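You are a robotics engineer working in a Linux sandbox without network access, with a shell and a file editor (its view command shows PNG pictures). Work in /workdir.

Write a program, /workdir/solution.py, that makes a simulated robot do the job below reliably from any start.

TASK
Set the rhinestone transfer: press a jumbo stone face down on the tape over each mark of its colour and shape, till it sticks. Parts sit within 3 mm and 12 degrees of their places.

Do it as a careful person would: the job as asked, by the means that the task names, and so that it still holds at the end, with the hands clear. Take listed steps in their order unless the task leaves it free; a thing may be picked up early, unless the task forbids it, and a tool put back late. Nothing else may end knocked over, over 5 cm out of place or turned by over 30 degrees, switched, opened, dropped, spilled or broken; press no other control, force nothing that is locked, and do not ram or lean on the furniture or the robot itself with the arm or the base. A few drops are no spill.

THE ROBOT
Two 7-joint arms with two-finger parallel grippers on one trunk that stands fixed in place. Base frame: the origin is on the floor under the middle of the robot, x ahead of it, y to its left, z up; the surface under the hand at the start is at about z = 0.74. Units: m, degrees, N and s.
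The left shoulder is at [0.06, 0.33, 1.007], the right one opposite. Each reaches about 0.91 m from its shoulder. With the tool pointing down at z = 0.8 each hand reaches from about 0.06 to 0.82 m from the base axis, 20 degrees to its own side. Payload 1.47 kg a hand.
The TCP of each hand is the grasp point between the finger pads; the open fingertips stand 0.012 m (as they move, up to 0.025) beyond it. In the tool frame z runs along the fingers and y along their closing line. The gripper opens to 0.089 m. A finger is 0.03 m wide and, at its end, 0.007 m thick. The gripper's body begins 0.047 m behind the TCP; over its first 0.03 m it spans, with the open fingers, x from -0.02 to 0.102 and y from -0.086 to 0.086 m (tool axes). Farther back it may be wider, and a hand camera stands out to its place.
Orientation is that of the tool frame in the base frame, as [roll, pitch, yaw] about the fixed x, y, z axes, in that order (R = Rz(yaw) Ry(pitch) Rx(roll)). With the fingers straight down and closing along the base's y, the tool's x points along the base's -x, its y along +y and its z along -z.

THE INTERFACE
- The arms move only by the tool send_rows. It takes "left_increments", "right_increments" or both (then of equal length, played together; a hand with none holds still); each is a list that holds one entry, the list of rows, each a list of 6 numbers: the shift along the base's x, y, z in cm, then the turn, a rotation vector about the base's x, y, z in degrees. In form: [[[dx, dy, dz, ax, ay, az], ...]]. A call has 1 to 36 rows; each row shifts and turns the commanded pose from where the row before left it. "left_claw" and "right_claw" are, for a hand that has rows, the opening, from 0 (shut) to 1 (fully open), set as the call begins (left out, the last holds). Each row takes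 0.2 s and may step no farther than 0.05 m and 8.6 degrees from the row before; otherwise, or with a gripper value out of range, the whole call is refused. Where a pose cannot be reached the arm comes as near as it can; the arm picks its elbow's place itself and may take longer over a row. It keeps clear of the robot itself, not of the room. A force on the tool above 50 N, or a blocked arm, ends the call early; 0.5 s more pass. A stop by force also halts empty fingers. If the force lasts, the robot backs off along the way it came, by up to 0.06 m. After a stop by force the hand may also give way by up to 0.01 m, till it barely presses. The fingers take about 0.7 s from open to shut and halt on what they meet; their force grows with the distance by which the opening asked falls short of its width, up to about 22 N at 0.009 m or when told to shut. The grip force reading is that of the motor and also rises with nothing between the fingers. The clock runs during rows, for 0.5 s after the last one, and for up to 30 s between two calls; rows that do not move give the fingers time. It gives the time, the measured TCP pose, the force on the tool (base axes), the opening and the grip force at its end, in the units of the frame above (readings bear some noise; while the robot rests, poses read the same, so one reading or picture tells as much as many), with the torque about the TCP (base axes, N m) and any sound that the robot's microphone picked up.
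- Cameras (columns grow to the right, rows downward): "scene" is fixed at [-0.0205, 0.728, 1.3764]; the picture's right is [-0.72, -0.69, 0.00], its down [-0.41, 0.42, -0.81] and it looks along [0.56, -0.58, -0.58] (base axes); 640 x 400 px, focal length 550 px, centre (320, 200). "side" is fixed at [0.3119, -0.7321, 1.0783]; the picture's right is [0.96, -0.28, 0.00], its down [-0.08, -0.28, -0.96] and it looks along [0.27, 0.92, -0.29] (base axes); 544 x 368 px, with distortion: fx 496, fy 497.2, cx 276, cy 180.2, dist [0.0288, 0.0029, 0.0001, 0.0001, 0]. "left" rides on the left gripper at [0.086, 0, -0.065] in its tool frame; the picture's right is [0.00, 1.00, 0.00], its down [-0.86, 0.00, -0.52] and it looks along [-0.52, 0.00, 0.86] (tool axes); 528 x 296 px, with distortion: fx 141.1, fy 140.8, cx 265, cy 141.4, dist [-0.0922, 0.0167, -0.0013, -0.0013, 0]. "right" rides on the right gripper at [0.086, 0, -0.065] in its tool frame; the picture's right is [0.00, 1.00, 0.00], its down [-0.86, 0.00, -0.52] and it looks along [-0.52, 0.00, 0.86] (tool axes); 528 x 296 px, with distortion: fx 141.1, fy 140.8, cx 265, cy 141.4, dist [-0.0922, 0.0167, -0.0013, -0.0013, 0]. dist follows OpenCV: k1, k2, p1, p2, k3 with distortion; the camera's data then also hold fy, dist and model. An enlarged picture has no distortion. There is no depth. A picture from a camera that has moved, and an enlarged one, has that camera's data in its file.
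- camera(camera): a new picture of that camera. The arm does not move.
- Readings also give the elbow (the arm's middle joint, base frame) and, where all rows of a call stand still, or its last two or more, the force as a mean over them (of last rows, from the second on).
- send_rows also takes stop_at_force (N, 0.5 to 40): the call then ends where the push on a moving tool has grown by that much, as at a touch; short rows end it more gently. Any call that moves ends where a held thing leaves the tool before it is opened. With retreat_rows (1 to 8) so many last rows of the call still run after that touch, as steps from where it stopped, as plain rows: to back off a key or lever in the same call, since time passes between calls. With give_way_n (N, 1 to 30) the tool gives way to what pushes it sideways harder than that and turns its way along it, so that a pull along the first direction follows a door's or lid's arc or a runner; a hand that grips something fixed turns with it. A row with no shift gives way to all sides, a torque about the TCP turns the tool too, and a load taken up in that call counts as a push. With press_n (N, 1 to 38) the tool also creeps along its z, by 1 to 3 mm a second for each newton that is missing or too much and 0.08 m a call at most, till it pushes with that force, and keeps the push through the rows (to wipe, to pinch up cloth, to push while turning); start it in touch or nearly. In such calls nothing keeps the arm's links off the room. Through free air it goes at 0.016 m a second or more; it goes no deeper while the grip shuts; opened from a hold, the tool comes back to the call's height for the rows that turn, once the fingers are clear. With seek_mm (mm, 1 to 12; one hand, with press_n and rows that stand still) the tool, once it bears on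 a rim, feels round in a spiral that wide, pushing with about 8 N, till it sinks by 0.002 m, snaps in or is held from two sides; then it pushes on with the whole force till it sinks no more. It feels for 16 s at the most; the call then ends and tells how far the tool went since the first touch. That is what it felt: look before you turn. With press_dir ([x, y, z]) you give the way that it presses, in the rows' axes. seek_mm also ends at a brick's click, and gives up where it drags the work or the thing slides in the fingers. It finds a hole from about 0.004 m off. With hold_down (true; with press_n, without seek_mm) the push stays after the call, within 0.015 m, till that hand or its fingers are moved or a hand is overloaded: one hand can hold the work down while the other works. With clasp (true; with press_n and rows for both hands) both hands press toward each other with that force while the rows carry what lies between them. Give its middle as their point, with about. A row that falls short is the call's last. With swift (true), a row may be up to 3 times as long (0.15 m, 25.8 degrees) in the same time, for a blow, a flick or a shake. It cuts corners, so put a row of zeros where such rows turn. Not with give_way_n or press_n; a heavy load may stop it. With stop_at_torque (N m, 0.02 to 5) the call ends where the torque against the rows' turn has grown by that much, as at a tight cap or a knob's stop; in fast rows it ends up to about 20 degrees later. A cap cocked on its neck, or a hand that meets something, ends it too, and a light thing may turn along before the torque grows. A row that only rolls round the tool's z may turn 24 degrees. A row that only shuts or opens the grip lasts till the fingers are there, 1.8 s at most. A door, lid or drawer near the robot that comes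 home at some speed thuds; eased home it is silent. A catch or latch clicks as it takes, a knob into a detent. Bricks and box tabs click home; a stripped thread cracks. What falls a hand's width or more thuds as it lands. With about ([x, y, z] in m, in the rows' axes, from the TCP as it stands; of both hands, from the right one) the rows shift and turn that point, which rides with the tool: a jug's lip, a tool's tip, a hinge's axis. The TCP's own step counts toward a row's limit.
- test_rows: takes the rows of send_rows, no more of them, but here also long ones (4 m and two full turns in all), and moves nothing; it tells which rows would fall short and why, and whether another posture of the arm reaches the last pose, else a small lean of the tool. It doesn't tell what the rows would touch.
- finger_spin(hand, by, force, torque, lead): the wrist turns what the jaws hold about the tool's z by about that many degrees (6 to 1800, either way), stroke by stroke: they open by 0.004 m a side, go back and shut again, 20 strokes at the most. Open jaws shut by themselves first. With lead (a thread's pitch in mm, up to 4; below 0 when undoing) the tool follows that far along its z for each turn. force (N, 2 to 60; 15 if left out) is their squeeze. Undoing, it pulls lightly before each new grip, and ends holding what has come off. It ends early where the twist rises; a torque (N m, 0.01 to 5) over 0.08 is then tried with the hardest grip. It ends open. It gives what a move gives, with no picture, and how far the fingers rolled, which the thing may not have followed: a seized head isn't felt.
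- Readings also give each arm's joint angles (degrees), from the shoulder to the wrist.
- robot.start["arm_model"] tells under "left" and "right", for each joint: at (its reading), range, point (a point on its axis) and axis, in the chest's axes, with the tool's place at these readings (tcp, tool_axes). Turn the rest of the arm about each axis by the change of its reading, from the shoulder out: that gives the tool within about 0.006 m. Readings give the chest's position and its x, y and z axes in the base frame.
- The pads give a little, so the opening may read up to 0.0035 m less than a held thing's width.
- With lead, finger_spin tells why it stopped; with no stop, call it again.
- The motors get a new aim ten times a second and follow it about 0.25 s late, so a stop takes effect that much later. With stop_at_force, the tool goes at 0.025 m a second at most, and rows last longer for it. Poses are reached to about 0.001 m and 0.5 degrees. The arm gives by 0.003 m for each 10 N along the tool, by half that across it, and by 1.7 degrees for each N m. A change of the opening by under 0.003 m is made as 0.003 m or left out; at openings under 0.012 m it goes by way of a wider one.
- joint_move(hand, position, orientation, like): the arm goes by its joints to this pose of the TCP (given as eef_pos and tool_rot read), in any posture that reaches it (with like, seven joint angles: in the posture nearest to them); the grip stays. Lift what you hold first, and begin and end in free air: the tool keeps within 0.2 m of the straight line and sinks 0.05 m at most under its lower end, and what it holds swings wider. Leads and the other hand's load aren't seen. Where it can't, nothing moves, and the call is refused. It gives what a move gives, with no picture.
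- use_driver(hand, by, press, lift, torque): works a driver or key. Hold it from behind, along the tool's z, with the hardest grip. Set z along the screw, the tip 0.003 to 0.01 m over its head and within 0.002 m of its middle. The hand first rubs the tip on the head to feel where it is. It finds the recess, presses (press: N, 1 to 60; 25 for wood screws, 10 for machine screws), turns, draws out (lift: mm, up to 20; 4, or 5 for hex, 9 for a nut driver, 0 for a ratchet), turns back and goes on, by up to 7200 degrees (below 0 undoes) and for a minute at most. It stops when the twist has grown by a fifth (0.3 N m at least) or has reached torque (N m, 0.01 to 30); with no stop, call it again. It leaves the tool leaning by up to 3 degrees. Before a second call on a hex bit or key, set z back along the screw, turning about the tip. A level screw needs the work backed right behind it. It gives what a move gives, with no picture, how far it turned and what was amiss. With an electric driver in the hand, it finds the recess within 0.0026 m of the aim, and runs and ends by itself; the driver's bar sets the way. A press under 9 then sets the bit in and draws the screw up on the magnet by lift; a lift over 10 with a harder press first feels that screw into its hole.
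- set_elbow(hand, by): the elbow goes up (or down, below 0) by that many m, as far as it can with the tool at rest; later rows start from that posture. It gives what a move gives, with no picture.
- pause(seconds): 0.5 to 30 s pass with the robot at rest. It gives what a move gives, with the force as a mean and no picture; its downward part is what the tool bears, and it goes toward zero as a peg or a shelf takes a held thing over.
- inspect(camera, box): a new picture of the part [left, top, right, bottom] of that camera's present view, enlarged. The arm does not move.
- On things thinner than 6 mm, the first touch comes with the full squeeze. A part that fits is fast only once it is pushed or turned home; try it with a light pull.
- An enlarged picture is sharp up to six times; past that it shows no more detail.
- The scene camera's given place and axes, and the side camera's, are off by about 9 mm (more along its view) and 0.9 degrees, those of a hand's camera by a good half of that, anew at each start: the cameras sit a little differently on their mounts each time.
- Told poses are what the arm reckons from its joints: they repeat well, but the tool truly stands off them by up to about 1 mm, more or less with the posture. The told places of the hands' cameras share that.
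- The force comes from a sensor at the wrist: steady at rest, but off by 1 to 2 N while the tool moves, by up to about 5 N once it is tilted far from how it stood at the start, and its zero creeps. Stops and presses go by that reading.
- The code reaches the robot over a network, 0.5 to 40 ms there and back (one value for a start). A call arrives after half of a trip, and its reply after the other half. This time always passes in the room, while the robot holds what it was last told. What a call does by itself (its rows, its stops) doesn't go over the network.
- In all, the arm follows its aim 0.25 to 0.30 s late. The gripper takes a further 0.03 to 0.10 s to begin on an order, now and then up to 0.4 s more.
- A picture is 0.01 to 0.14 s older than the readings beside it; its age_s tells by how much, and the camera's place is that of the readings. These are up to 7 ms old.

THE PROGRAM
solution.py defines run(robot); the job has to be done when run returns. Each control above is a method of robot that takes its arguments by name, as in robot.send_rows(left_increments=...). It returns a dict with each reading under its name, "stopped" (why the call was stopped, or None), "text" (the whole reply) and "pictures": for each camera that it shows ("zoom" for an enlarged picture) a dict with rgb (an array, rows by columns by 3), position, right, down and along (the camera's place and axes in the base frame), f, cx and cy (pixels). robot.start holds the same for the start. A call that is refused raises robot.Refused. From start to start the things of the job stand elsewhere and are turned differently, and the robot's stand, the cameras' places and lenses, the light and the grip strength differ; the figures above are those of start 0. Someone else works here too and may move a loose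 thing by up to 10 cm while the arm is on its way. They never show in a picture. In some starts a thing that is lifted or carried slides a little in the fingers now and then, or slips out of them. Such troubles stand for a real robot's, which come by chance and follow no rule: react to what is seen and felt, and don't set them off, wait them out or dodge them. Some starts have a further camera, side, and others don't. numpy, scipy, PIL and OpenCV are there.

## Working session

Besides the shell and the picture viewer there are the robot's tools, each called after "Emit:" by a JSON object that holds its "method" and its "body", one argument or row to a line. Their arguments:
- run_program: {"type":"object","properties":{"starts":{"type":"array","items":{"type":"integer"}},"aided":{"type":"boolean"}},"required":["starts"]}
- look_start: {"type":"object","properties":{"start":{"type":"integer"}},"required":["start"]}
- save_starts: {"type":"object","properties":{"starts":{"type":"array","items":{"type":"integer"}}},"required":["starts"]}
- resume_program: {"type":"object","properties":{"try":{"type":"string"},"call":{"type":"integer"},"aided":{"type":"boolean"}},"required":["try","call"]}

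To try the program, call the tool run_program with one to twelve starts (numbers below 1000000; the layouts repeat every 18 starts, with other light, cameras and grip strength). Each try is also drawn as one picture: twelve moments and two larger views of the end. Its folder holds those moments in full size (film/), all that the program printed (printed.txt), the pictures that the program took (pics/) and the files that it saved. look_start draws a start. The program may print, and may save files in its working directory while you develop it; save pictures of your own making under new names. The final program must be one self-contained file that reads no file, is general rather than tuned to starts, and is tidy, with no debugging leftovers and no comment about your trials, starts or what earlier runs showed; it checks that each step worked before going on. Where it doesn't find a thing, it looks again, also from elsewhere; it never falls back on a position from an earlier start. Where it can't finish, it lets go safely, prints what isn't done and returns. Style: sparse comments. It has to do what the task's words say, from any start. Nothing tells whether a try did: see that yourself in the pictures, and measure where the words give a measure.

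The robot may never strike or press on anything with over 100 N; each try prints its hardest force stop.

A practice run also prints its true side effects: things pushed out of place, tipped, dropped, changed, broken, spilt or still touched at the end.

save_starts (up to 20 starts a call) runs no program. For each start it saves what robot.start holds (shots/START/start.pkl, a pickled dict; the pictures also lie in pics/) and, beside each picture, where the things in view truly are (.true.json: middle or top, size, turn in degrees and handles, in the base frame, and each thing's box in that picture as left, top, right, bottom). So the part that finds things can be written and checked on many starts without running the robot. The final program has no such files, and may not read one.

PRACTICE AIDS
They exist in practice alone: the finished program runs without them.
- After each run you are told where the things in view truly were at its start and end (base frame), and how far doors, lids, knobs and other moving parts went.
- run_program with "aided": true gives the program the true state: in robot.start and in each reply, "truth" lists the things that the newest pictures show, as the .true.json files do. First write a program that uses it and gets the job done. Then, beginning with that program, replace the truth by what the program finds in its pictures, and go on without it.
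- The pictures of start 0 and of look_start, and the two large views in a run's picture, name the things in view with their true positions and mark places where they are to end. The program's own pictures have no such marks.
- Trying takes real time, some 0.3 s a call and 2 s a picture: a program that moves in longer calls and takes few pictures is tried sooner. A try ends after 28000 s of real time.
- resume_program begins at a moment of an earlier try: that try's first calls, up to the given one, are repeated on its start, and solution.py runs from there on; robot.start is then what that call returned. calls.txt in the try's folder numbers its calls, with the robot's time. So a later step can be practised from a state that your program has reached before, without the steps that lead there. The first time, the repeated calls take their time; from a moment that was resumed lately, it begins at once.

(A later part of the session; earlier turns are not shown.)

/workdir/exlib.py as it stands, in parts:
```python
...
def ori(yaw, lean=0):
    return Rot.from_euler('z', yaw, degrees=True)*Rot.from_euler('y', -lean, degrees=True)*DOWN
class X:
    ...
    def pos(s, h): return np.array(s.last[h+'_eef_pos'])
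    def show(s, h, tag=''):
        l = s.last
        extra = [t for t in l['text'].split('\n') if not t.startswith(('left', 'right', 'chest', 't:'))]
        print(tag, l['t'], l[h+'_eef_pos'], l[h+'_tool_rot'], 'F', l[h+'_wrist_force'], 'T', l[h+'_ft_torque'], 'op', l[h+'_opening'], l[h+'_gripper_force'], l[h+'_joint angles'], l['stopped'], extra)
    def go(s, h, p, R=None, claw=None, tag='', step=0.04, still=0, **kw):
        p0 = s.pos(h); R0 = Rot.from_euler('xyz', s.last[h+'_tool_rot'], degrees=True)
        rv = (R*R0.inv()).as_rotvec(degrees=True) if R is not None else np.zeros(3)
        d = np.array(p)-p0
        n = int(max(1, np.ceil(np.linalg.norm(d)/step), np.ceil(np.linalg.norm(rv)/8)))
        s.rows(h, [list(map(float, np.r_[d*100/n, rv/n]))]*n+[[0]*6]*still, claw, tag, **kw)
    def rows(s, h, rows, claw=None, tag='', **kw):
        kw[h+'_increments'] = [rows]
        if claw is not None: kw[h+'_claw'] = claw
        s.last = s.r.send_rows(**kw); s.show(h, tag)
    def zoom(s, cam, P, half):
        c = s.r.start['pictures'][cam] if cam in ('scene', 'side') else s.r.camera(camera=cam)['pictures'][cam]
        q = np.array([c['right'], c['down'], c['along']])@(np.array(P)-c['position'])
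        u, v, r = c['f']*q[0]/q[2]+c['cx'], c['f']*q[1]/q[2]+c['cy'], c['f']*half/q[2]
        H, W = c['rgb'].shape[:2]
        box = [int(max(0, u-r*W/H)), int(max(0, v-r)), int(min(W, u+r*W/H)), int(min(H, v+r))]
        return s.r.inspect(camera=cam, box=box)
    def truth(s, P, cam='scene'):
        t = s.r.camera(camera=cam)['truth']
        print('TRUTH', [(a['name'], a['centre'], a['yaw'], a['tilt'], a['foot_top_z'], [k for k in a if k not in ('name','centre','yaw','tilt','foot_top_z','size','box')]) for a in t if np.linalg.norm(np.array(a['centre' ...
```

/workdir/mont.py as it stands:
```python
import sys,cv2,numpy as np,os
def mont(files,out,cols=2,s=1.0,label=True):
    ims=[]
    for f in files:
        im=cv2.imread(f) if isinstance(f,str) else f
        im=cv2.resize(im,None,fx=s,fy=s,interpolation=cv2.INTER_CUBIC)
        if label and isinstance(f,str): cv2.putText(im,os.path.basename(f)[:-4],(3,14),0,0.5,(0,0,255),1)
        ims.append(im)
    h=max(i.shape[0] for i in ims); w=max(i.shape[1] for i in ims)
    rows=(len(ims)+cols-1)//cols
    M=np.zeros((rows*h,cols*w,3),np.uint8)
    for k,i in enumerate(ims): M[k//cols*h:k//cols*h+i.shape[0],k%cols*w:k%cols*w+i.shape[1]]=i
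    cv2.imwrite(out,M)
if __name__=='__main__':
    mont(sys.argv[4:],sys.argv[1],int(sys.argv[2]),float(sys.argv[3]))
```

Emit:
{"method": "run_program", "body": {
  "starts": [0],
  "aided": true
}}

```text
start 0: the program crashed; ended at 68 s after 78 calls; force stops 0; side effects: tr board is still touched; tr blue is still touched; picture: runs/004_start0/film.png
truly, at the start (base frame, m): pattern board middle [0.565, 0.085, 0.746], turned -90.0 degrees; jumbo orange stone middle [0.422, 0.043, 0.744], turned 66.0 degrees; jumbo orange stone middle [0.765, -0.195, 0.744], turned 132.0 degrees; jumbo orange stone middle [0.635, -0.086, 0.744], turned 88.0 degrees; jumbo orange stone middle [0.72, -0.077, 0.744], turned -96.0 degrees; jumbo orange stone middle [0.348, -0.196, 0.744], turned 41.0 degrees; jumbo orange stone middle [0.412, -0.084, 0.744], turned 87.0 degrees; jumbo orange stone middle [0.715, -0.157, 0.744], turned 136.0 degrees; jumbo orange stone middle [0.443, -0.176, 0.744], turned 71.0 degrees; jumbo blue stone middle [0.609, 0.391, 0.744], turned 7.0 degrees; jumbo blue stone middle [0.317, 0.233, 0.744], turned 140.0 degrees; jumbo blue stone middle [0.394, 0.163, 0.744], turned 104.0 degrees; jumbo blue stone middle [0.438, 0.342, 0.744], turned -88.0 degrees; jumbo blue stone middle [0.48, 0.488, 0.744], turned -2.0 degrees; jumbo blue stone middle [0.372, 0.301, 0.744], turned -106.0 degrees; jumbo blue stone middle [0.565, 0.289, 0.748], turned -15.0 degrees
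truly, at the end (base frame, m): pattern board middle [0.565, 0.085, 0.746], turned -90.0 degrees; jumbo orange stone middle [0.422, 0.043, 0.744], turned 66.0 degrees; jumbo orange stone middle [0.765, -0.195, 0.744], turned 132.0 degrees; jumbo orange stone middle [0.635, -0.086, 0.744], turned 88.0 degrees; jumbo orange stone middle [0.72, -0.077, 0.744], turned -96.0 degrees; jumbo orange stone middle [0.348, -0.196, 0.744], turned 41.0 degrees; jumbo orange stone middle [0.412, -0.084, 0.744], turned 87.0 degrees; jumbo orange stone middle [0.715, -0.157, 0.744], turned 136.0 degrees; jumbo orange stone middle [0.443, -0.176, 0.744], turned 71.0 degrees; jumbo blue stone middle [0.609, 0.391, 0.744], turned 7.0 degrees; jumbo blue stone middle [0.317, 0.233, 0.744], turned 140.0 degrees; jumbo blue stone middle [0.528, 0.102, 0.756], turned 103.0 degrees; jumbo blue stone middle [0.438, 0.342, 0.744], turned -88.0 degrees; jumbo blue stone middle [0.48, 0.488, 0.744], turned -2.0 degrees; jumbo blue stone middle [0.372, 0.301, 0.744], turned -106.0 degrees; jumbo blue stone middle [0.565, 0.289, 0.748], turned -15.0 degrees
, 0.11, 0.01] op 0.0195 21.9 [58.1, 30.8, -33.7, 115.7, 25.4, 40.5, -151.0] None []
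rest 63.5 [0.5297, 0.1022, 0.7766] [180.0, 0.5, -159.6] F [-6.8, 3.5, 18.7] T [0.14, 0.15, 0.04] op 0.0195 22.0 [58.1, 30.9, -33.7, 115.6, 25.4, 40.5, -151.0] None []
TRUTH [('pattern board', [0.564, 0.085, 0.746], -90.0, 0, [0.74, 0.752], []), ('jumbo blue stone', [0.529, 0.102, 0.756], 103.0, 0, [0.751, 0.76], [])]
pull 64.5 [0.5286, 0.1025, 0.7773] [180.0, 0.4, -159.7] F [-0.3, 0.1, 0.4] T [-0.02, -0.05, 0.0] op 0.0195 22.0 [57.8, 30.4, -33.2, 115.9, 24.8, 40.4, -150.7] stopped in row 2 (left hand): the force on the tool changed by as much as was asked; the commanded pose now lies on the row's line, as far along as the tool got ["stopped in row 2 (left hand): the force on the tool changed by as much as was asked; the commanded pose now lies on the row's line, as far along as the tool got"]
rest 65.6 [0.5283, 0.1023, 0.7772] [180.0, 0.3, -159.8] F [-0.4, -0.1, 0.5] T [0.01, 0.03, -0.01] op 0.0195 22.1 [57.7, 30.4, -33.2, 115.9, 24.8, 40.5, -150.8] None []
TRUTH [('pattern board', [0.564, 0.085, 0.746], -90.0, 0, [0.74, 0.752], []), ('jumbo blue stone', [0.528, 0.102, 0.756], 103.0, 0, [0.752, 0.761], [])]
press28 67.2 [0.5292, 0.1019, 0.7766] [180.0, 0.1, -159.8] F [-13.5, 5.3, 29.3] T [0.18, 0.37, -0.1] op 0.0195 21.8 [57.1, 30.7, -32.7, 115.5, 24.9, 40.7, -151.0] None []
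rest 68.4 [0.5292, 0.1019, 0.7766] [180.0, 0.1, -159.8] F [-13.4, 5.2, 29.3] T [0.2, 0.38, -0.06] op 0.0195 21.6 [57.1, 30.7, -32.7, 115.4, 24.9, 40.7, -151.0] None []
TRUTH [('pattern board', [0.565, 0.085, 0.746], -90.0, 0, [0.74, 0.752], []), ('jumbo blue stone', [0.528, 0.102, 0.756], 103.0, 0, [0.751, 0.76], [])]
Traceback (most recent call last):
  File "solution.py", line 67, in run
    x.rows(h, [[0,0,0.03,0,0,0]]*(10+F), tag='pull', stop_at_force=2.0)
    ~~~~~~^^^^^^^^^^^^^^^^^^^^^^^^^^^^^^^^^^^^^^^^^^^^^^^^^^^^^^^^^^^^^
  File "solution.py", line 23, in rows
    s.last = s.r.send_rows(**kw); s.show(h, tag)
             ~~~~~~~~~~~~~^^^^^^
Refused: the rows must be a list of 1 to 36 entries
```

```bash
cd /workdir; cut -c1-260 runs/004_start0/printed.txt | sed "s/('pattern board', //; s/jumbo blue stone/b/"; ls runs/004_start0/pics | grep zoom.png | tr '\n' ' '; P=runs/004_start0/pics; python3 mont.py v/a.png 3 1.1 $(ls $P/*zoom.png | head -12)
```

```text
 2.8 [0.3503, -0.3998, 1.0001] [179.8, 0.1, 160.2] F [-0.1, 0.1, -0.1] T [0.0, -0.02, 0.0] op 0.0887 0.1 [49.1, -55.6, -44.3, 140.4, -35.2, 86.5, -137.6] None []
 5.0 [0.4395, 0.2602, 0.7992] [179.9, 0.0, -159.9] F [-0.1, 0.0, -0.2] T [0.0, 0.0, 0.01] op 0.0 17.5 [59.5, 3.7, -48.6, 146.0, 5.2, 31.7, -153.3] None []
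 6.3 [0.4403, 0.2594, 0.7751] [179.9, 0.1, -159.9] F [0.0, -0.1, 0.0] T [0.01, 0.0, 0.0] op 0.0 17.9 [60.6, 10.2, -48.0, 146.0, 16.0, 28.0, -161.1] None []
touch0 9.5 [0.4406, 0.2593, 0.7644] [179.9, 0.1, -159.9] F [0.0, -0.1, 0.1] T [0.01, 0.0, 0.0] op 0.0 18.1 [58.4, 12.7, -45.1, 145.8, 20.1, 26.5, -164.0] stopped in row 13 (left hand): the force on the tool changed by as much as was asked; the commanded pose n
rest 10.7 [0.4405, 0.2594, 0.7644] [179.9, 0.1, -159.9] F [-0.1, -0.4, 0.2] T [0.03, -0.01, 0.01] op 0.0 18.0 [58.4, 12.7, -45.1, 145.8, 20.1, 26.5, -164.0] None []
 12.1 [0.4397, 0.2599, 0.7749] [-179.9, 0.0, -160.1] F [0.1, -0.2, 0.0] T [0.04, 0.01, -0.01] op 0.02 0.1 [59.8, 10.1, -47.3, 146.0, 16.1, 28.0, -161.6] None []
touch0.02 14.9 [0.44, 0.2601, 0.7655] [-179.9, 0.0, -160.1] F [0.1, 0.0, 0.4] T [0.0, 0.01, 0.0] op 0.02 0.0 [58.0, 12.3, -44.9, 145.9, 19.7, 26.7, -164.1] stopped in row 12 (left hand): the force on the tool changed by as much as was asked; the commanded pose
rest 16.1 [0.44, 0.2601, 0.7656] [-179.9, 0.0, -160.1] F [0.2, 0.1, 0.3] T [0.0, 0.03, 0.0] op 0.02 0.0 [57.9, 12.3, -44.9, 145.9, 19.7, 26.7, -164.2] None []
 17.4 [0.4395, 0.2598, 0.7746] [-179.9, 0.0, -160.1] F [-0.1, -0.2, -0.1] T [0.01, -0.02, 0.0] op 0.03 0.1 [59.4, 10.0, -46.9, 146.1, 15.9, 27.9, -161.4] None []
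touch0.03 20.4 [0.4401, 0.2601, 0.765] [-179.9, 0.0, -160.1] F [0.2, -0.2, 0.3] T [0.03, 0.01, 0.0] op 0.03 0.1 [57.5, 12.3, -44.5, 145.9, 19.6, 26.6, -164.1] stopped in row 12 (left hand): the force on the tool changed by as much as was asked; the commanded p
rest 21.5 [0.44, 0.26, 0.765] [-179.9, 0.0, -160.1] F [0.0, 0.2, 0.2] T [-0.01, 0.0, 0.0] op 0.03 0.1 [57.5, 12.3, -44.5, 145.9, 19.6, 26.6, -164.1] None []
 22.3 [0.4399, 0.2594, 0.7996] [-179.9, 0.0, -160.2] F [0.0, -0.2, 0.2] T [0.04, 0.0, 0.0] op 0.03 0.1 [61.7, 3.8, -50.6, 146.0, 5.8, 31.7, -154.0] None []
 23.5 [0.394, 0.1632, 0.8002] [180.0, 0.0, -159.7] F [0.2, 0.1, 0.1] T [-0.02, 0.03, 0.0] op 0.0328 0.1 [68.8, 0.2, -42.2, 148.6, 0.2, 31.2, -133.3] None []
down 24.4 [0.3941, 0.1635, 0.7681] [180.0, 0.0, -160.2] F [-0.3, -0.1, 0.0] T [0.02, -0.03, 0.0] op 0.0328 0.1 [67.5, 7.9, -39.3, 148.9, 11.8, 25.4, -142.4] None []
grip 26.0 [0.3938, 0.1638, 0.7681] [180.0, 0.0, -160.2] F [0.0, 0.1, -0.1] T [-0.01, 0.01, 0.0] op 0.02 22.1 [67.6, 7.8, -39.3, 149.0, 11.7, 25.4, -142.3] None []
lift 27.0 [0.3939, 0.1629, 0.8099] [179.8, -0.1, -159.7] F [0.1, -0.3, -0.2] T [0.03, 0.01, 0.0] op 0.02 22.3 [68.5, -1.7, -42.1, 148.1, -2.3, 33.5, -131.4] None []
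 28.4 [0.528, 0.101, 0.8087] [180.0, -0.2, -160.3] F [0.2, 0.2, -0.4] T [-0.03, 0.02, 0.01] op 0.02 22.0 [60.1, 27.1, -36.4, 115.2, 22.7, 44.9, -149.9] None []
 29.4 [0.5278, 0.1018, 0.7861] [179.9, 0.4, -159.7] F [0.0, 0.1, -0.2] T [-0.01, 0.01, 0.0] op 0.02 21.7 [60.6, 30.0, -36.3, 115.9, 25.8, 41.9, -151.4] None []
TRUTH [[0.565, 0.085, 0.746], -90.0, 0, [0.74, 0.752], []), ('b', [0.528, 0.102, 0.763], 104.0, 1, [0.758, 0.767], [])]
touch 32.9 [0.5285, 0.1017, 0.7803] [180.0, 0.4, -159.7] F [0.1, -0.1, 0.0] T [-0.02, 0.01, 0.01] op 0.02 21.9 [60.0, 30.8, -35.6, 115.8, 26.4, 41.3, -151.8] stopped in row 15 (left hand): the force on the tool changed by as much as was asked; the commanded po
rest 34.1 [0.5285, 0.1017, 0.7803] [179.9, 0.4, -159.7] F [-0.1, 0.1, 0.5] T [0.0, 0.02, 0.0] op 0.02 21.9 [60.0, 30.8, -35.6, 115.8, 26.4, 41.3, -151.8] None []
TRUTH [[0.565, 0.085, 0.746], -90.0, 0, [0.74, 0.752], []), ('b', [0.528, 0.102, 0.757], 104.0, 0, [0.752, 0.761], [])]
press2 35.7 [0.5287, 0.1016, 0.7801] [180.0, 0.4, -159.7] F [-0.3, 0.2, 2.2] T [0.03, 0.04, 0.0] op 0.02 21.3 [59.9, 30.8, -35.5, 115.7, 26.4, 41.2, -151.8] None []
rest 36.8 [0.5286, 0.1016, 0.7801] [179.9, 0.4, -159.7] F [-0.3, 0.2, 2.5] T [0.01, 0.02, 0.0] op 0.02 21.9 [59.9, 30.8, -35.5, 115.8, 26.3, 41.2, -151.7] None []
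TRUTH [[0.565, 0.085, 0.746], -90.0, 0, [0.74, 0.752], []), ('b', [0.528, 0.102, 0.756], 104.0, 0, [0.752, 0.761], [])]
pull 39.8 [0.5283, 0.1017, 0.7831] [179.9, 0.4, -159.7] F [0.1, 0.2, -0.1] T [-0.03, 0.02, 0.0] op 0.02 22.0 [60.1, 30.4, -35.7, 115.8, 25.9, 41.5, -151.5] None []
rest 41.0 [0.5283, 0.1017, 0.7831] [179.9, 0.4, -159.7] F [0.0, 0.1, -0.3] T [-0.01, 0.01, 0.0] op 0.02 21.7 [60.0, 30.4, -35.7, 115.8, 25.9, 41.5, -151.5] None []
TRUTH [[0.565, 0.085, 0.746], -90.0, 0, [0.74, 0.752], []), ('b', [0.528, 0.102, 0.759], 104.0, 0, [0.755, 0.764], [])]
press4 42.6 [0.5286, 0.1017, 0.7799] [179.9, 0.3, -159.7] F [-2.6, 0.9, 5.5] T [0.01, 0.06, 0.02] op 0.02 21.8 [59.7, 30.8, -35.4, 115.7, 26.2, 41.2, -151.6] None []
rest 43.8 [0.5285, 0.1017, 0.7797] [179.9, 0.4, -159.7] F [-1.8, 0.4, 3.8] T [0.04, 0.03, 0.04] op 0.02 21.8 [59.7, 30.8, -35.4, 115.7, 26.2, 41.2, -151.6] None []
TRUTH [[0.565, 0.085, 0.746], -90.0, 0, [0.74, 0.752], []), ('b', [0.528, 0.102, 0.756], 104.0, 0, [0.752, 0.761], [])]
pull 44.8 [0.5284, 0.1019, 0.7796] [179.9, 0.4, -159.7] F [-0.1, 0.0, -0.1] T [0.0, -0.01, 0.0] op 0.02 21.3 [59.7, 30.7, -35.3, 115.8, 26.1, 41.1, -151.6] stopped in row 2 (left hand): the force on the tool changed by as much as was asked; the commanded pose 
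rest 45.9 [0.5284, 0.1019, 0.7796] [179.9, 0.4, -159.7] F [-0.3, 0.2, 0.1] T [-0.01, 0.0, 0.0] op 0.02 22.0 [59.7, 30.7, -35.3, 115.8, 26.1, 41.1, -151.6] None []
TRUTH [[0.565, 0.085, 0.746], -90.0, 0, [0.74, 0.752], []), ('b', [0.528, 0.102, 0.757], 104.0, 0, [0.752, 0.761], [])]
press7 47.5 [0.5284, 0.1019, 0.7795] [179.9, 0.3, -159.7] F [-2.9, 1.2, 6.1] T [0.04, 0.07, 0.03] op 0.02 21.7 [59.5, 30.8, -35.1, 115.7, 26.0, 41.2, -151.5] None []
rest 48.7 [0.5285, 0.1019, 0.7794] [179.9, 0.4, -159.7] F [-3.0, 1.1, 5.9] T [0.07, 0.07, 0.03] op 0.02 21.9 [59.5, 30.8, -35.1, 115.7, 26.1, 41.1, -151.5] None []
TRUTH [[0.565, 0.085, 0.746], -90.0, 0, [0.74, 0.752], []), ('b', [0.528, 0.102, 0.756], 104.0, 0, [0.752, 0.761], [])]
pull 49.8 [0.5288, 0.1018, 0.7792] [179.9, 0.4, -159.7] F [-0.2, -0.3, 0.4] T [0.05, -0.01, 0.01] op 0.02 21.4 [59.4, 30.7, -35.0, 115.8, 25.9, 41.1, -151.5] stopped in row 3 (left hand): the force on the tool changed by as much as was asked; the commanded pos
rest 51.0 [0.5288, 0.1018, 0.7793] [179.9, 0.4, -159.8] F [-0.2, 0.0, -0.1] T [0.01, -0.02, 0.0] op 0.02 21.6 [59.4, 30.7, -35.0, 115.8, 25.9, 41.1, -151.5] None []
TRUTH [[0.565, 0.085, 0.746], -90.0, 0, [0.74, 0.752], []), ('b', [0.528, 0.102, 0.757], 104.0, 0, [0.752, 0.761], [])]
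press10 52.6 [0.5293, 0.1016, 0.7787] [-180.0, 0.4, -159.7] F [-3.3, 0.8, 10.3] T [0.09, 0.09, 0.01] op 0.0195 21.9 [59.1, 30.8, -34.7, 115.7, 26.0, 40.9, -151.5] None []
rest 53.8 [0.5293, 0.1017, 0.7787] [-180.0, 0.4, -159.7] F [-3.1, 0.8, 9.7] T [0.07, 0.08, 0.01] op 0.0195 21.8 [59.1, 30.8, -34.8, 115.7, 26.0, 40.9, -151.5] None []
TRUTH [[0.564, 0.085, 0.746], -90.0, 0, [0.74, 0.752], []), ('b', [0.529, 0.102, 0.756], 104.0, 0, [0.752, 0.761], [])]
pull 54.7 [0.5293, 0.1017, 0.7789] [-180.0, 0.4, -159.7] F [0.1, 0.0, 0.3] T [0.01, 0.01, 0.0] op 0.0195 22.0 [58.9, 30.7, -34.5, 115.7, 25.7, 40.9, -151.3] stopped in row 2 (left hand): the force on the tool changed by as much as was asked; the commanded pose
rest 55.8 [0.529, 0.1019, 0.7789] [179.9, 0.4, -159.7] F [0.0, 0.0, -0.5] T [0.01, 0.0, 0.0] op 0.0195 22.4 [59.0, 30.7, -34.6, 115.7, 25.7, 40.9, -151.3] None []
TRUTH [[0.564, 0.085, 0.746], -90.0, 0, [0.74, 0.752], []), ('b', [0.529, 0.102, 0.756], 104.0, 0, [0.752, 0.761], [])]
press15 57.5 [0.5296, 0.1018, 0.7783] [-179.9, 0.5, -159.7] F [-3.2, 2.0, 11.9] T [0.06, 0.08, 0.0] op 0.0195 21.8 [58.6, 30.8, -34.2, 115.7, 25.7, 40.7, -151.3] None []
rest 58.6 [0.5296, 0.1018, 0.7783] [-179.9, 0.5, -159.6] F [-3.0, 2.1, 11.8] T [0.05, 0.05, 0.04] op 0.0195 22.6 [58.7, 30.8, -34.2, 115.7, 25.7, 40.6, -151.2] None []
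TRUTH [[0.564, 0.085, 0.746], -90.0, 0, [0.74, 0.752], []), ('b', [0.529, 0.102, 0.756], 104.0, 0, [0.752, 0.761], [])]
pull 59.6 [0.5293, 0.1018, 0.7784] [179.9, 0.4, -159.8] F [-0.1, 0.0, 0.0] T [0.01, -0.02, 0.01] op 0.0195 21.9 [58.4, 30.7, -34.0, 115.6, 25.3, 40.8, -151.0] stopped in row 2 (left hand): the force on the tool changed by as much as was asked; the commanded po
rest 60.8 [0.5284, 0.1025, 0.7782] [179.9, 0.3, -159.7] F [-0.9, 0.2, 0.4] T [0.02, -0.02, 0.0] op 0.0195 22.3 [58.4, 30.5, -34.0, 115.9, 25.2, 40.7, -151.1] None []
TRUTH [[0.564, 0.085, 0.746], -90.0, 0, [0.74, 0.752], []), ('b', [0.528, 0.102, 0.757], 103.0, 0, [0.752, 0.761], [])]
press20 62.4 [0.5295, 0.1023, 0.777] [180.0, 0.5, -159.6] F [-7.6, 4.1, 20.0] T [0.1, 0.11, 0.01] op 0.0195 21.9 [58.1, 30.8, -33.7, 115.7, 25.4, 40.5, -151.0] None []
rest 63.5 [0.5297, 0.1022, 0.7766] [180.0, 0.5, -159.6] F [-6.8, 3.5, 18.7] T [0.14, 0.15, 0.04] op 0.0195 22.0 [58.1, 30.9, -33.7, 115.6, 25.4, 40.5, -151.0] None []
TRUTH [[0.564, 0.085, 0.746], -90.0, 0, [0.74, 0.752], []), ('b', [0.529, 0.102, 0.756], 103.0, 0, [0.751, 0.76], [])]
pull 64.5 [0.5286, 0.1025, 0.7773] [180.0, 0.4, -159.7] F [-0.3, 0.1, 0.4] T [-0.02, -0.05, 0.0] op 0.0195 22.0 [57.8, 30.4, -33.2, 115.9, 24.8, 40.4, -150.7] stopped in row 2 (left hand): the force on the tool changed by as much as was asked; the commanded po
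rest 65.6 [0.5283, 0.1023, 0.7772] [180.0, 0.3, -159.8] F [-0.4, -0.1, 0.5] T [0.01, 0.03, -0.01] op 0.0195 22.1 [57.7, 30.4, -33.2, 115.9, 24.8, 40.5, -150.8] None []
TRUTH [[0.564, 0.085, 0.746], -90.0, 0, [0.74, 0.752], []), ('b', [0.528, 0.102, 0.756], 103.0, 0, [0.752, 0.761], [])]
press28 67.2 [0.5292, 0.1019, 0.7766] [180.0, 0.1, -159.8] F [-13.5, 5.3, 29.3] T [0.18, 0.37, -0.1] op 0.0195 21.8 [57.1, 30.7, -32.7, 115.5, 24.9, 40.7, -151.0] None []
rest 68.4 [0.5292, 0.1019, 0.7766] [180.0, 0.1, -159.8] F [-13.4, 5.2, 29.3] T [0.2, 0.38, -0.06] op 0.0195 21.6 [57.1, 30.7, -32.7, 115.4, 24.9, 40.7, -151.0] None []
TRUTH [[0.565, 0.085, 0.746], -90.0, 0, [0.74, 0.752], []), ('b', [0.528, 0.102, 0.756], 103.0, 0, [0.751, 0.76], [])]
Traceback (most recent call last):
  File "solution.py", line 67, in run
    x.rows(h, [[0,0,0.03,0,0,0]]*(10+F), tag='pull', stop_at_force=2.0)
    ~~~~~~^^^^^^^^^^^^^^^^^^^^^^^^^^^^^^^^^^^^^^^^^^^^^^^^^^^^^^^^^^^^^
  File "solution.py", line 23, in rows
    s.last = s.r.send_rows(**kw); s.show(h, tag)
             ~~~~~~~~~~~~~^^^^^^
Refused: the rows must be a list of 1 to 36 entries
007_zoom.png 012_zoom.png 017_zoom.png 022_zoom.png 024_zoom.png 026_zoom.png 028_zoom.png 033_zoom.png 044_zoom.png 051_zoom.png 058_zoom.png 065_zoom.png 072_zoom.png 079_zoom.png 
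```

View /workdir/v/a.png

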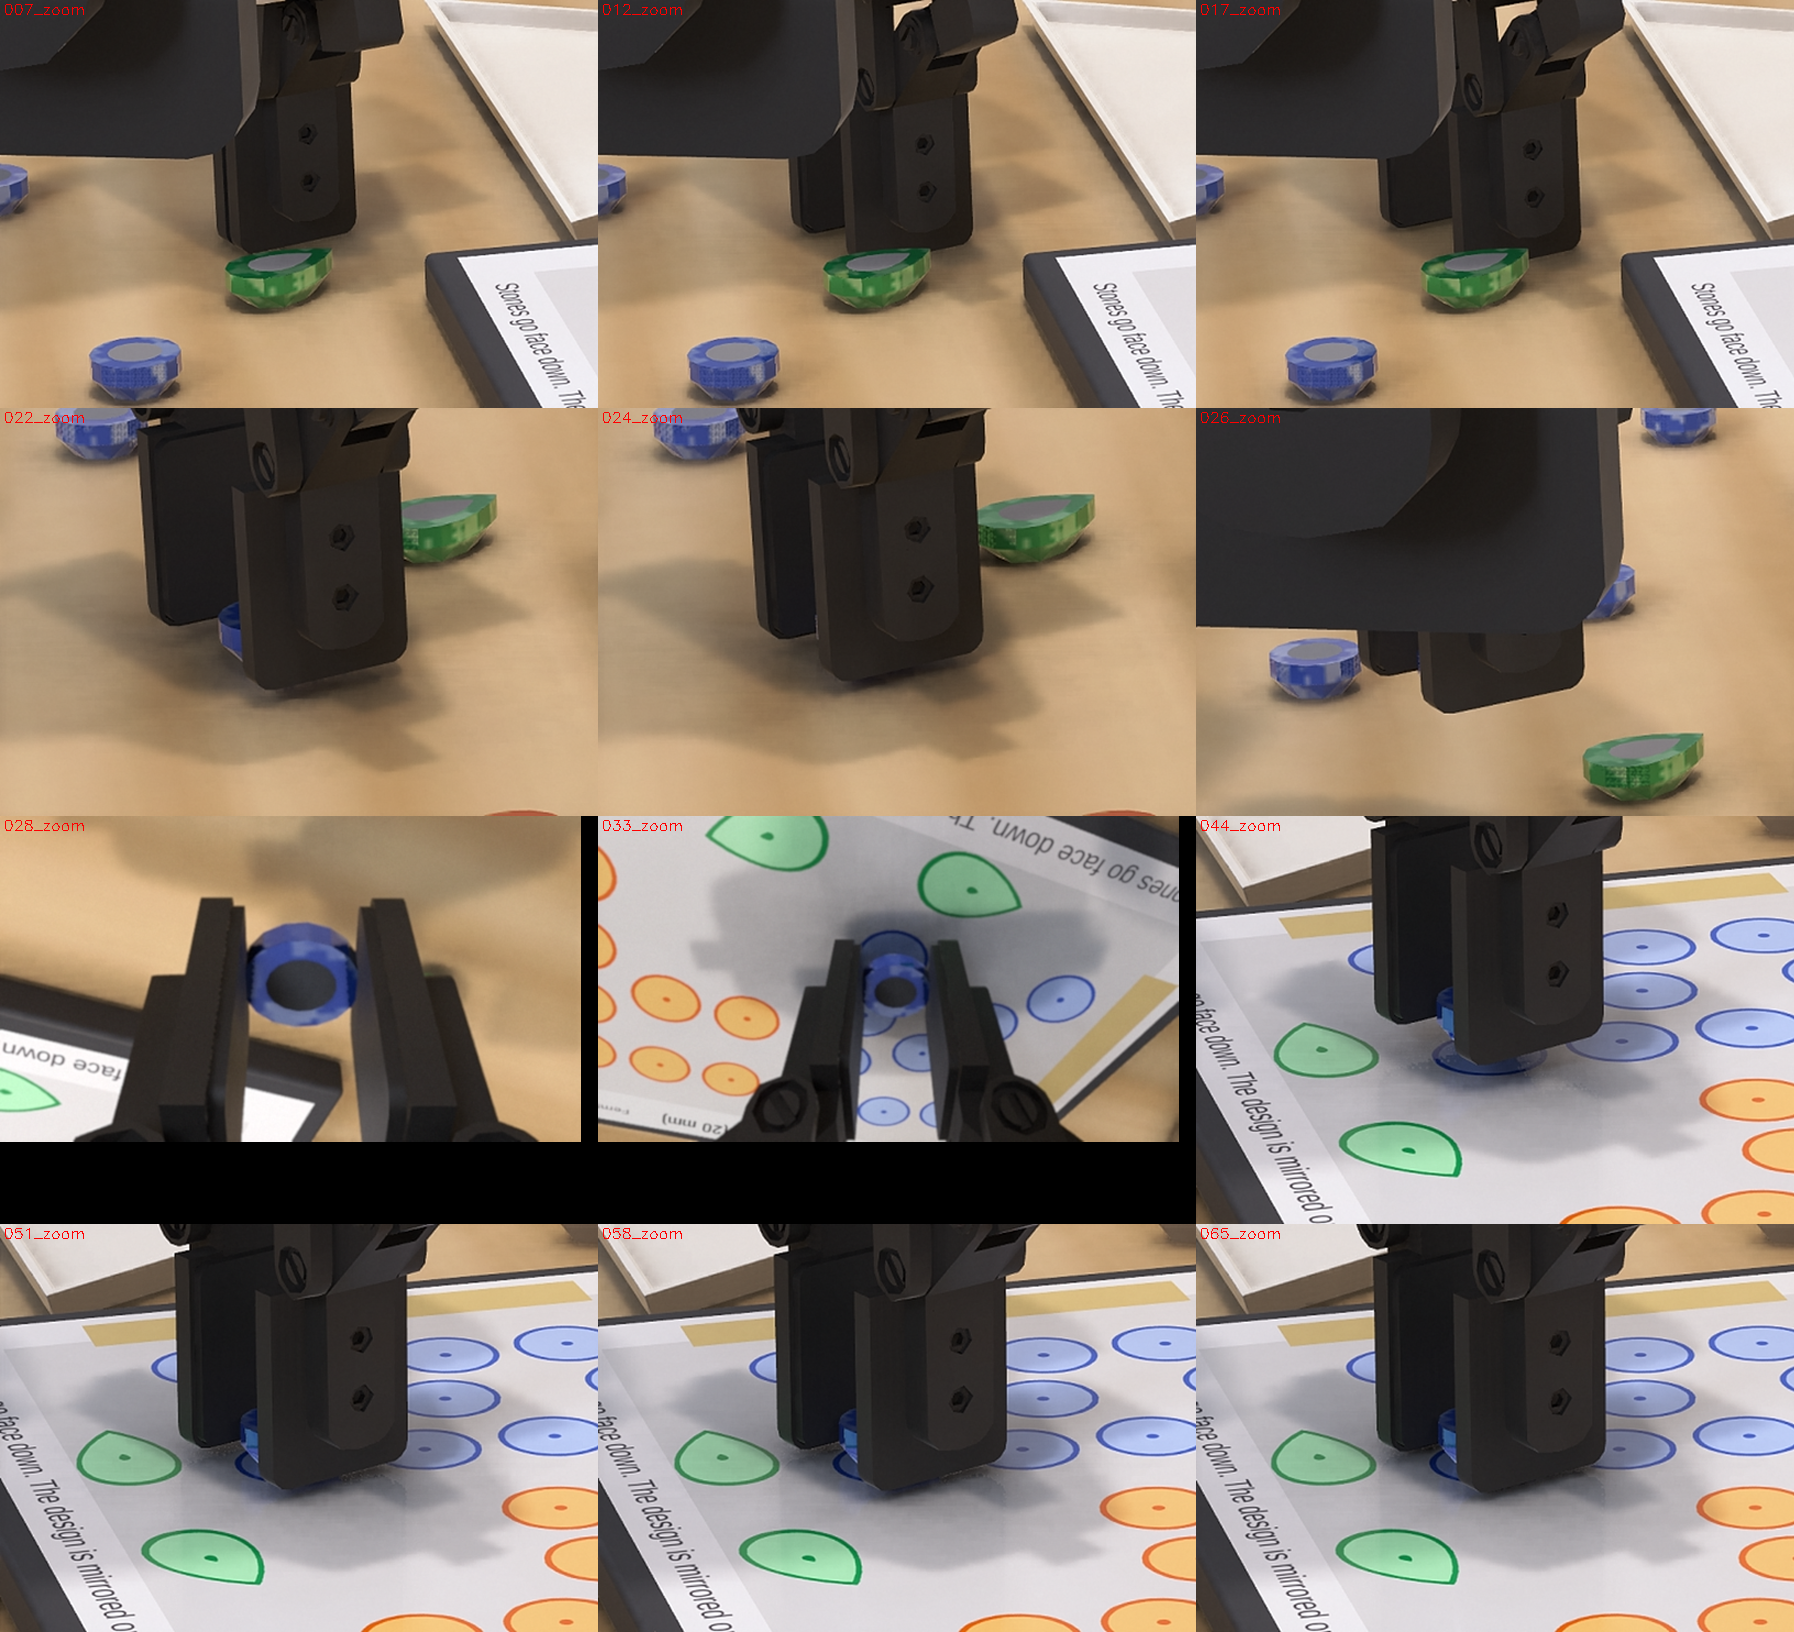

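```bash
cd /workdir; sed -n 28,40p runs/004_start0/calls.txt; cat exlib.py > solution.py; cat >> solution.py <<'E'
def run(robot):
    x = X(robot); h = 'left'
    M = np.array([0.528, 0.1017])
    x.show(h)
    for F in (3, 4, 5, 6, 8, 10, 13):
        x.rows(h, [[0]*6]*8, tag=f'press{F}', press_n=F)
        z = x.pos(h)[2]
        x.rows(h, [[0,0,(0.0003*F+0.0006)*100,0,0,0]]+[[0]*6]*3, tag='pull')
        x.truth(M)
        if x.last['left_wrist_force'][2] < -1:
            break
    for k in range(8):
        x.rows(h, [[0,0,0.04,0,0,0]]+[[0]*6]*3, tag='more')
        x.truth(M)
E
```

```text
28 29.4 s inspect
29 29.4 s camera
30 32.9 s send_rows
31 34.1 s send_rows
32 34.1 s camera
33 35.7 s send_rows
34 36.8 s send_rows
35 36.9 s camera
36 39.8 s send_rows
37 41.0 s send_rows
38 41.0 s camera
39 41.0 s inspect
40 42.6 s send_rows
```

Emit:
{"method": "resume_program", "body": {
  "try": "runs/004_start0",
  "call": 34,
  "aided": true
}}

```text
start 0: the program ran to its end; ended at 74 s after 37 calls; force stops 0; side effects: tr blue is still touched; picture: runs/005_start0/film.png
truly, at the start (base frame, m): pattern board middle [0.565, 0.085, 0.746], turned -90.0 degrees; jumbo orange stone middle [0.422, 0.043, 0.744], turned 66.0 degrees; jumbo orange stone middle [0.765, -0.195, 0.744], turned 132.0 degrees; jumbo orange stone middle [0.635, -0.086, 0.744], turned 88.0 degrees; jumbo orange stone middle [0.72, -0.077, 0.744], turned -96.0 degrees; jumbo orange stone middle [0.348, -0.196, 0.744], turned 41.0 degrees; jumbo orange stone middle [0.412, -0.084, 0.744], turned 87.0 degrees; jumbo orange stone middle [0.715, -0.157, 0.744], turned 136.0 degrees; jumbo orange stone middle [0.443, -0.176, 0.744], turned 71.0 degrees; jumbo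 blue stone middle [0.609, 0.391, 0.744], turned 7.0 degrees; jumbo blue stone middle [0.317, 0.233, 0.744], turned 140.0 degrees; jumbo blue stone middle [0.394, 0.163, 0.744], turned 104.0 degrees; jumbo blue stone middle [0.438, 0.342, 0.744], turned -88.0 degrees; jumbo blue stone middle [0.48, 0.488, 0.744], turned -2.0 degrees; jumbo blue stone middle [0.372, 0.301, 0.744], turned -106.0 degrees; jumbo blue stone middle [0.565, 0.289, 0.748], turned -15.0 degrees
truly, at the end (base frame, m): pattern board middle [0.564, 0.085, 0.746], turned -90.0 degrees; jumbo orange stone middle [0.422, 0.043, 0.744], turned 66.0 degrees; jumbo orange stone middle [0.765, -0.195, 0.744], turned 132.0 degrees; jumbo orange stone middle [0.635, -0.086, 0.744], turned 88.0 degrees; jumbo orange stone middle [0.72, -0.077, 0.744], turned -96.0 degrees; jumbo orange stone middle [0.348, -0.196, 0.744], turned 41.0 degrees; jumbo orange stone middle [0.412, -0.084, 0.744], turned 87.0 degrees; jumbo orange stone middle [0.715, -0.157, 0.744], turned 136.0 degrees; jumbo orange stone middle [0.443, -0.176, 0.744], turned 71.0 degrees; jumbo blue stone middle [0.609, 0.391, 0.744], turned 7.0 degrees; jumbo blue stone middle [0.317, 0.233, 0.744], turned 140.0 degrees; jumbo blue stone middle [0.528, 0.102, 0.758], turned 103.0 degrees; jumbo blue stone middle [0.438, 0.342, 0.744], turned -88.0 degrees; jumbo blue stone middle [0.48, 0.488, 0.744], turned -2.0 degrees; jumbo blue stone middle [0.372, 0.301, 0.744], turned -106.0 degrees; jumbo blue stone middle [0.565, 0.289, 0.748], turned -15.0 degrees
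9.7] F [-0.6, 0.1, 3.3] T [0.07, 0.03, 0.02] op 0.0195 21.5 [58.8, 30.7, -34.3, 115.8, 25.4, 40.8, -151.1] None []
TRUTH [('pattern board', [0.564, 0.085, 0.746], -90.0, 0, [0.74, 0.752], []), ('jumbo blue stone', [0.528, 0.102, 0.756], 103.0, 0, [0.752, 0.761], [])]
more 65.2 [0.5288, 0.102, 0.7784] [179.9, 0.4, -159.7] F [-0.7, 0.3, 3.1] T [0.04, 0.01, 0.01] op 0.0195 22.0 [58.8, 30.7, -34.3, 115.8, 25.4, 40.8, -151.1] None []
TRUTH [('pattern board', [0.564, 0.085, 0.746], -90.0, 0, [0.74, 0.752], []), ('jumbo blue stone', [0.528, 0.102, 0.756], 103.0, 0, [0.752, 0.761], [])]
more 66.6 [0.5286, 0.1021, 0.7785] [179.9, 0.4, -159.7] F [-0.6, 0.0, 0.7] T [0.03, 0.0, 0.01] op 0.0195 21.5 [58.7, 30.6, -34.3, 115.8, 25.4, 40.8, -151.1] None []
TRUTH [('pattern board', [0.564, 0.085, 0.746], -90.0, 0, [0.74, 0.752], []), ('jumbo blue stone', [0.528, 0.102, 0.756], 103.0, 0, [0.752, 0.761], [])]
more 68.8 [0.5283, 0.102, 0.7794] [179.9, 0.4, -159.7] F [0.0, 0.0, -0.1] T [0.01, 0.01, 0.0] op 0.0195 22.0 [58.8, 30.4, -34.3, 115.9, 25.3, 40.9, -151.1] None []
TRUTH [('pattern board', [0.564, 0.085, 0.746], -90.0, 0, [0.74, 0.752], []), ('jumbo blue stone', [0.528, 0.102, 0.758], 103.0, 0, [0.753, 0.762], [])]
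more 70.2 [0.5283, 0.102, 0.7794] [179.9, 0.4, -159.7] F [0.0, -0.1, -0.1] T [0.01, 0.0, 0.0] op 0.0195 22.2 [58.8, 30.4, -34.3, 115.9, 25.3, 40.9, -151.1] None []
TRUTH [('pattern board', [0.564, 0.085, 0.746], -90.0, 0, [0.74, 0.752], []), ('jumbo blue stone', [0.528, 0.102, 0.757], 103.0, 0, [0.753, 0.762], [])]
more 71.6 [0.5286, 0.1022, 0.7806] [179.9, 0.4, -159.7] F [-0.1, -0.1, 0.0] T [0.03, -0.01, 0.01] op 0.0195 21.7 [58.8, 30.3, -34.4, 115.9, 25.2, 41.0, -151.0] None []
TRUTH [('pattern board', [0.564, 0.085, 0.746], -90.0, 0, [0.74, 0.752], []), ('jumbo blue stone', [0.528, 0.102, 0.758], 103.0, 0, [0.754, 0.763], [])]
more 73.0 [0.5286, 0.1022, 0.7806] [179.9, 0.4, -159.7] F [-0.1, 0.0, -0.2] T [0.01, -0.01, 0.0] op 0.0195 21.9 [58.8, 30.3, -34.4, 115.9, 25.2, 41.0, -151.0] None []
TRUTH [('pattern board', [0.564, 0.085, 0.746], -90.0, 0, [0.74, 0.752], []), ('jumbo blue stone', [0.528, 0.102, 0.758], 103.0, 0, [0.754, 0.763], [])]
more 74.3 [0.5287, 0.1022, 0.7806] [179.9, 0.4, -159.7] F [-0.2, -0.1, -0.1] T [0.01, -0.02, 0.0] op 0.0195 22.0 [58.8, 30.3, -34.4, 115.9, 25.2, 41.0, -151.0] None []
TRUTH [('pattern board', [0.564, 0.085, 0.746], -90.0, 0, [0.74, 0.752], []), ('jumbo blue stone', [0.528, 0.102, 0.758], 103.0, 0, [0.754, 0.763], [])]
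```

```bash
cd /workdir; cat > pr.sh <<'E'
cut -c1-${2:-230} runs/$1*/printed.txt | sed "s/('pattern board', //; s/jumbo blue stone/b/; s/stopped in row.*/STOP/"
E
sh pr.sh 005
```

```text
 36.8 [0.5283, 0.1018, 0.7799] [179.9, 0.4, -159.7] F [-0.3, 0.2, 2.5] T [0.01, 0.02, 0.0] op 0.02 21.7 [59.9, 30.8, -35.5, 115.8, 26.3, 41.2, -151.7] None []
press3 39.0 [0.5282, 0.1019, 0.7799] [179.9, 0.4, -159.7] F [-0.8, 0.3, 3.0] T [0.0, 0.01, 0.0] op 0.02 21.9 [59.9, 30.8, -35.5, 115.8, 26.3, 41.2, -151.7] None []
pull 40.4 [0.5282, 0.1019, 0.7799] [179.9, 0.4, -159.7] F [-0.3, 0.1, 1.1] T [0.01, 0.0, 0.0] op 0.02 21.9 [59.9, 30.8, -35.5, 115.8, 26.3, 41.2, -151.7] None []
TRUTH [[0.565, 0.085, 0.746], -90.0, 0, [0.74, 0.752], []), ('b', [0.528, 0.102, 0.756], 104.0, 0, [0.752, 0.761], [])]
press4 42.6 [0.528, 0.102, 0.7797] [179.9, 0.4, -159.7] F [-1.0, 0.4, 2.7] T [0.04, 0.03, 0.04] op 0.02 22.1 [59.8, 30.8, -35.5, 115.8, 26.2, 41.2, -151.6] None []
pull 43.9 [0.528, 0.102, 0.7797] [179.9, 0.4, -159.7] F [-0.1, -0.1, -0.1] T [0.03, 0.0, 0.0] op 0.02 22.0 [59.8, 30.7, -35.4, 115.9, 26.2, 41.1, -151.7] None []
TRUTH [[0.564, 0.085, 0.746], -90.0, 0, [0.74, 0.752], []), ('b', [0.528, 0.102, 0.757], 104.0, 0, [0.752, 0.761], [])]
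press5 46.1 [0.528, 0.102, 0.7796] [179.9, 0.3, -159.7] F [-2.6, 0.9, 6.0] T [0.06, 0.09, 0.01] op 0.02 22.1 [59.7, 30.8, -35.3, 115.8, 26.2, 41.2, -151.6] None []
pull 47.5 [0.528, 0.102, 0.7796] [179.9, 0.4, -159.7] F [0.0, -0.1, 0.0] T [0.02, 0.02, 0.0] op 0.02 21.5 [59.7, 30.7, -35.3, 115.9, 26.1, 41.1, -151.6] None []
TRUTH [[0.564, 0.085, 0.746], -90.0, 0, [0.74, 0.752], []), ('b', [0.528, 0.102, 0.757], 104.0, 0, [0.752, 0.761], [])]
press6 49.7 [0.528, 0.1021, 0.7794] [179.9, 0.3, -159.7] F [-2.7, 0.9, 5.4] T [0.07, 0.07, 0.02] op 0.02 21.8 [59.5, 30.7, -35.1, 115.8, 26.0, 41.1, -151.5] None []
pull 51.0 [0.528, 0.1021, 0.7794] [179.9, 0.4, -159.7] F [0.0, -0.3, 0.2] T [0.05, 0.02, 0.0] op 0.02 21.7 [59.5, 30.6, -35.1, 115.9, 26.0, 41.0, -151.5] None []
TRUTH [[0.564, 0.085, 0.746], -90.0, 0, [0.74, 0.752], []), ('b', [0.528, 0.102, 0.757], 104.0, 0, [0.752, 0.761], [])]
press8 53.2 [0.529, 0.1019, 0.7789] [179.9, 0.4, -159.7] F [-4.0, 1.5, 8.4] T [0.08, 0.07, 0.03] op 0.0195 21.6 [59.2, 30.9, -34.8, 115.6, 25.9, 41.1, -151.4] None []
pull 54.6 [0.529, 0.1019, 0.7791] [179.9, 0.4, -159.7] F [-0.4, -0.1, 1.4] T [0.06, -0.01, 0.01] op 0.0195 21.6 [59.2, 30.7, -34.7, 115.7, 25.8, 41.0, -151.4] None []
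TRUTH [[0.564, 0.085, 0.746], -90.0, 0, [0.74, 0.752], []), ('b', [0.529, 0.102, 0.756], 104.0, 0, [0.752, 0.761], [])]
press10 56.8 [0.529, 0.1019, 0.7789] [179.9, 0.3, -159.7] F [-4.9, 1.8, 11.3] T [0.1, 0.07, 0.02] op 0.0195 21.4 [59.0, 30.8, -34.6, 115.6, 25.8, 41.0, -151.3] None []
pull 58.1 [0.5291, 0.1019, 0.7789] [179.9, 0.4, -159.7] F [-0.8, 0.3, 3.5] T [0.01, 0.0, 0.0] op 0.0195 22.3 [58.9, 30.7, -34.5, 115.7, 25.6, 40.9, -151.3] None []
TRUTH [[0.564, 0.085, 0.746], -90.0, 0, [0.74, 0.752], []), ('b', [0.529, 0.102, 0.756], 103.0, 0, [0.752, 0.761], [])]
press13 60.3 [0.5291, 0.1019, 0.7786] [179.9, 0.4, -159.7] F [-4.8, 1.9, 12.2] T [0.12, 0.08, 0.0] op 0.0195 21.9 [58.8, 30.8, -34.4, 115.7, 25.6, 40.9, -151.2] None []
pull 62.5 [0.5288, 0.102, 0.7785] [179.9, 0.4, -159.7] F [-0.1, -0.3, 2.0] T [0.04, -0.01, -0.01] op 0.0195 21.3 [58.7, 30.7, -34.3, 115.8, 25.5, 40.8, -151.2] None []
TRUTH [[0.564, 0.085, 0.746], -90.0, 0, [0.74, 0.752], []), ('b', [0.528, 0.102, 0.756], 103.0, 0, [0.752, 0.761], [])]
more 63.9 [0.5288, 0.102, 0.7784] [179.8, 0.4, -159.7] F [-0.6, 0.1, 3.3] T [0.07, 0.03, 0.02] op 0.0195 21.5 [58.8, 30.7, -34.3, 115.8, 25.4, 40.8, -151.1] None []
TRUTH [[0.564, 0.085, 0.746], -90.0, 0, [0.74, 0.752], []), ('b', [0.528, 0.102, 0.756], 103.0, 0, [0.752, 0.761], [])]
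more 65.2 [0.5288, 0.102, 0.7784] [179.9, 0.4, -159.7] F [-0.7, 0.3, 3.1] T [0.04, 0.01, 0.01] op 0.0195 22.0 [58.8, 30.7, -34.3, 115.8, 25.4, 40.8, -151.1] None []
TRUTH [[0.564, 0.085, 0.746], -90.0, 0, [0.74, 0.752], []), ('b', [0.528, 0.102, 0.756], 103.0, 0, [0.752, 0.761], [])]
more 66.6 [0.5286, 0.1021, 0.7785] [179.9, 0.4, -159.7] F [-0.6, 0.0, 0.7] T [0.03, 0.0, 0.01] op 0.0195 21.5 [58.7, 30.6, -34.3, 115.8, 25.4, 40.8, -151.1] None []
TRUTH [[0.564, 0.085, 0.746], -90.0, 0, [0.74, 0.752], []), ('b', [0.528, 0.102, 0.756], 103.0, 0, [0.752, 0.761], [])]
more 68.8 [0.5283, 0.102, 0.7794] [179.9, 0.4, -159.7] F [0.0, 0.0, -0.1] T [0.01, 0.01, 0.0] op 0.0195 22.0 [58.8, 30.4, -34.3, 115.9, 25.3, 40.9, -151.1] None []
TRUTH [[0.564, 0.085, 0.746], -90.0, 0, [0.74, 0.752], []), ('b', [0.528, 0.102, 0.758], 103.0, 0, [0.753, 0.762], [])]
more 70.2 [0.5283, 0.102, 0.7794] [179.9, 0.4, -159.7] F [0.0, -0.1, -0.1] T [0.01, 0.0, 0.0] op 0.0195 22.2 [58.8, 30.4, -34.3, 115.9, 25.3, 40.9, -151.1] None []
TRUTH [[0.564, 0.085, 0.746], -90.0, 0, [0.74, 0.752], []), ('b', [0.528, 0.102, 0.757], 103.0, 0, [0.753, 0.762], [])]
more 71.6 [0.5286, 0.1022, 0.7806] [179.9, 0.4, -159.7] F [-0.1, -0.1, 0.0] T [0.03, -0.01, 0.01] op 0.0195 21.7 [58.8, 30.3, -34.4, 115.9, 25.2, 41.0, -151.0] None []
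TRUTH [[0.564, 0.085, 0.746], -90.0, 0, [0.74, 0.752], []), ('b', [0.528, 0.102, 0.758], 103.0, 0, [0.754, 0.763], [])]
more 73.0 [0.5286, 0.1022, 0.7806] [179.9, 0.4, -159.7] F [-0.1, 0.0, -0.2] T [0.01, -0.01, 0.0] op 0.0195 21.9 [58.8, 30.3, -34.4, 115.9, 25.2, 41.0, -151.0] None []
TRUTH [[0.564, 0.085, 0.746], -90.0, 0, [0.74, 0.752], []), ('b', [0.528, 0.102, 0.758], 103.0, 0, [0.754, 0.763], [])]
more 74.3 [0.5287, 0.1022, 0.7806] [179.9, 0.4, -159.7] F [-0.2, -0.1, -0.1] T [0.01, -0.02, 0.0] op 0.0195 22.0 [58.8, 30.3, -34.4, 115.9, 25.2, 41.0, -151.0] None []
TRUTH [[0.564, 0.085, 0.746], -90.0, 0, [0.74, 0.752], []), ('b', [0.528, 0.102, 0.758], 103.0, 0, [0.754, 0.763], [])]
```

```bash
cd /workdir; cat exlib.py > solution.py; cat >> solution.py <<'E'
def run(robot):
    x = X(robot); h = 'left'
    M = np.array([0.5282, 0.1018]); R = ori(20)
    x.show(h)
    for F in (8, 14, 20, 26, 32, 38):
        x.rows(h, [[0]*6]*3, 0.026/0.0887, tag='open')
        x.go(h, [*M, 0.792], R, tag='up')
        x.rows(h, [[0]*6]*3, 0.0, tag='shut')
        x.rows(h, [[0,0,-0.1,0,0,0]]*12, tag='touch', stop_at_force=2)
        x.rows(h, [[0]*6]*10, tag=f'press{F}', press_n=F)
        x.truth(M)
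        x.zoom('side', [*M, 0.76], 0.03)
        x.go(h, [*M, 0.795], R, tag='up')
        x.go(h, [*M, 0.795], R, 0.028/0.0887, tag='up', still=2)
        x.truth(M)
        x.go(h, [*M, 0.7805], R, tag='down', still=1)
        x.rows(h, [[0]*6]*3, 0.0, tag='grip')
        x.rows(h, [[0,0,0.05,0,0,0]]*8, tag='pull', stop_at_force=2)
        x.truth(M)
        if x.last['stopped']:
            for k in range(6):
                x.rows(h, [[0,0,0.05,0,0,0]]+[[0]*6]*3, tag='more')
                x.truth(M)
            break
        x.rows(h, [[0,0,-0.05,0,0,0]]*14, tag='set', stop_at_force=1.5)
E
```

```text
(no output)
```

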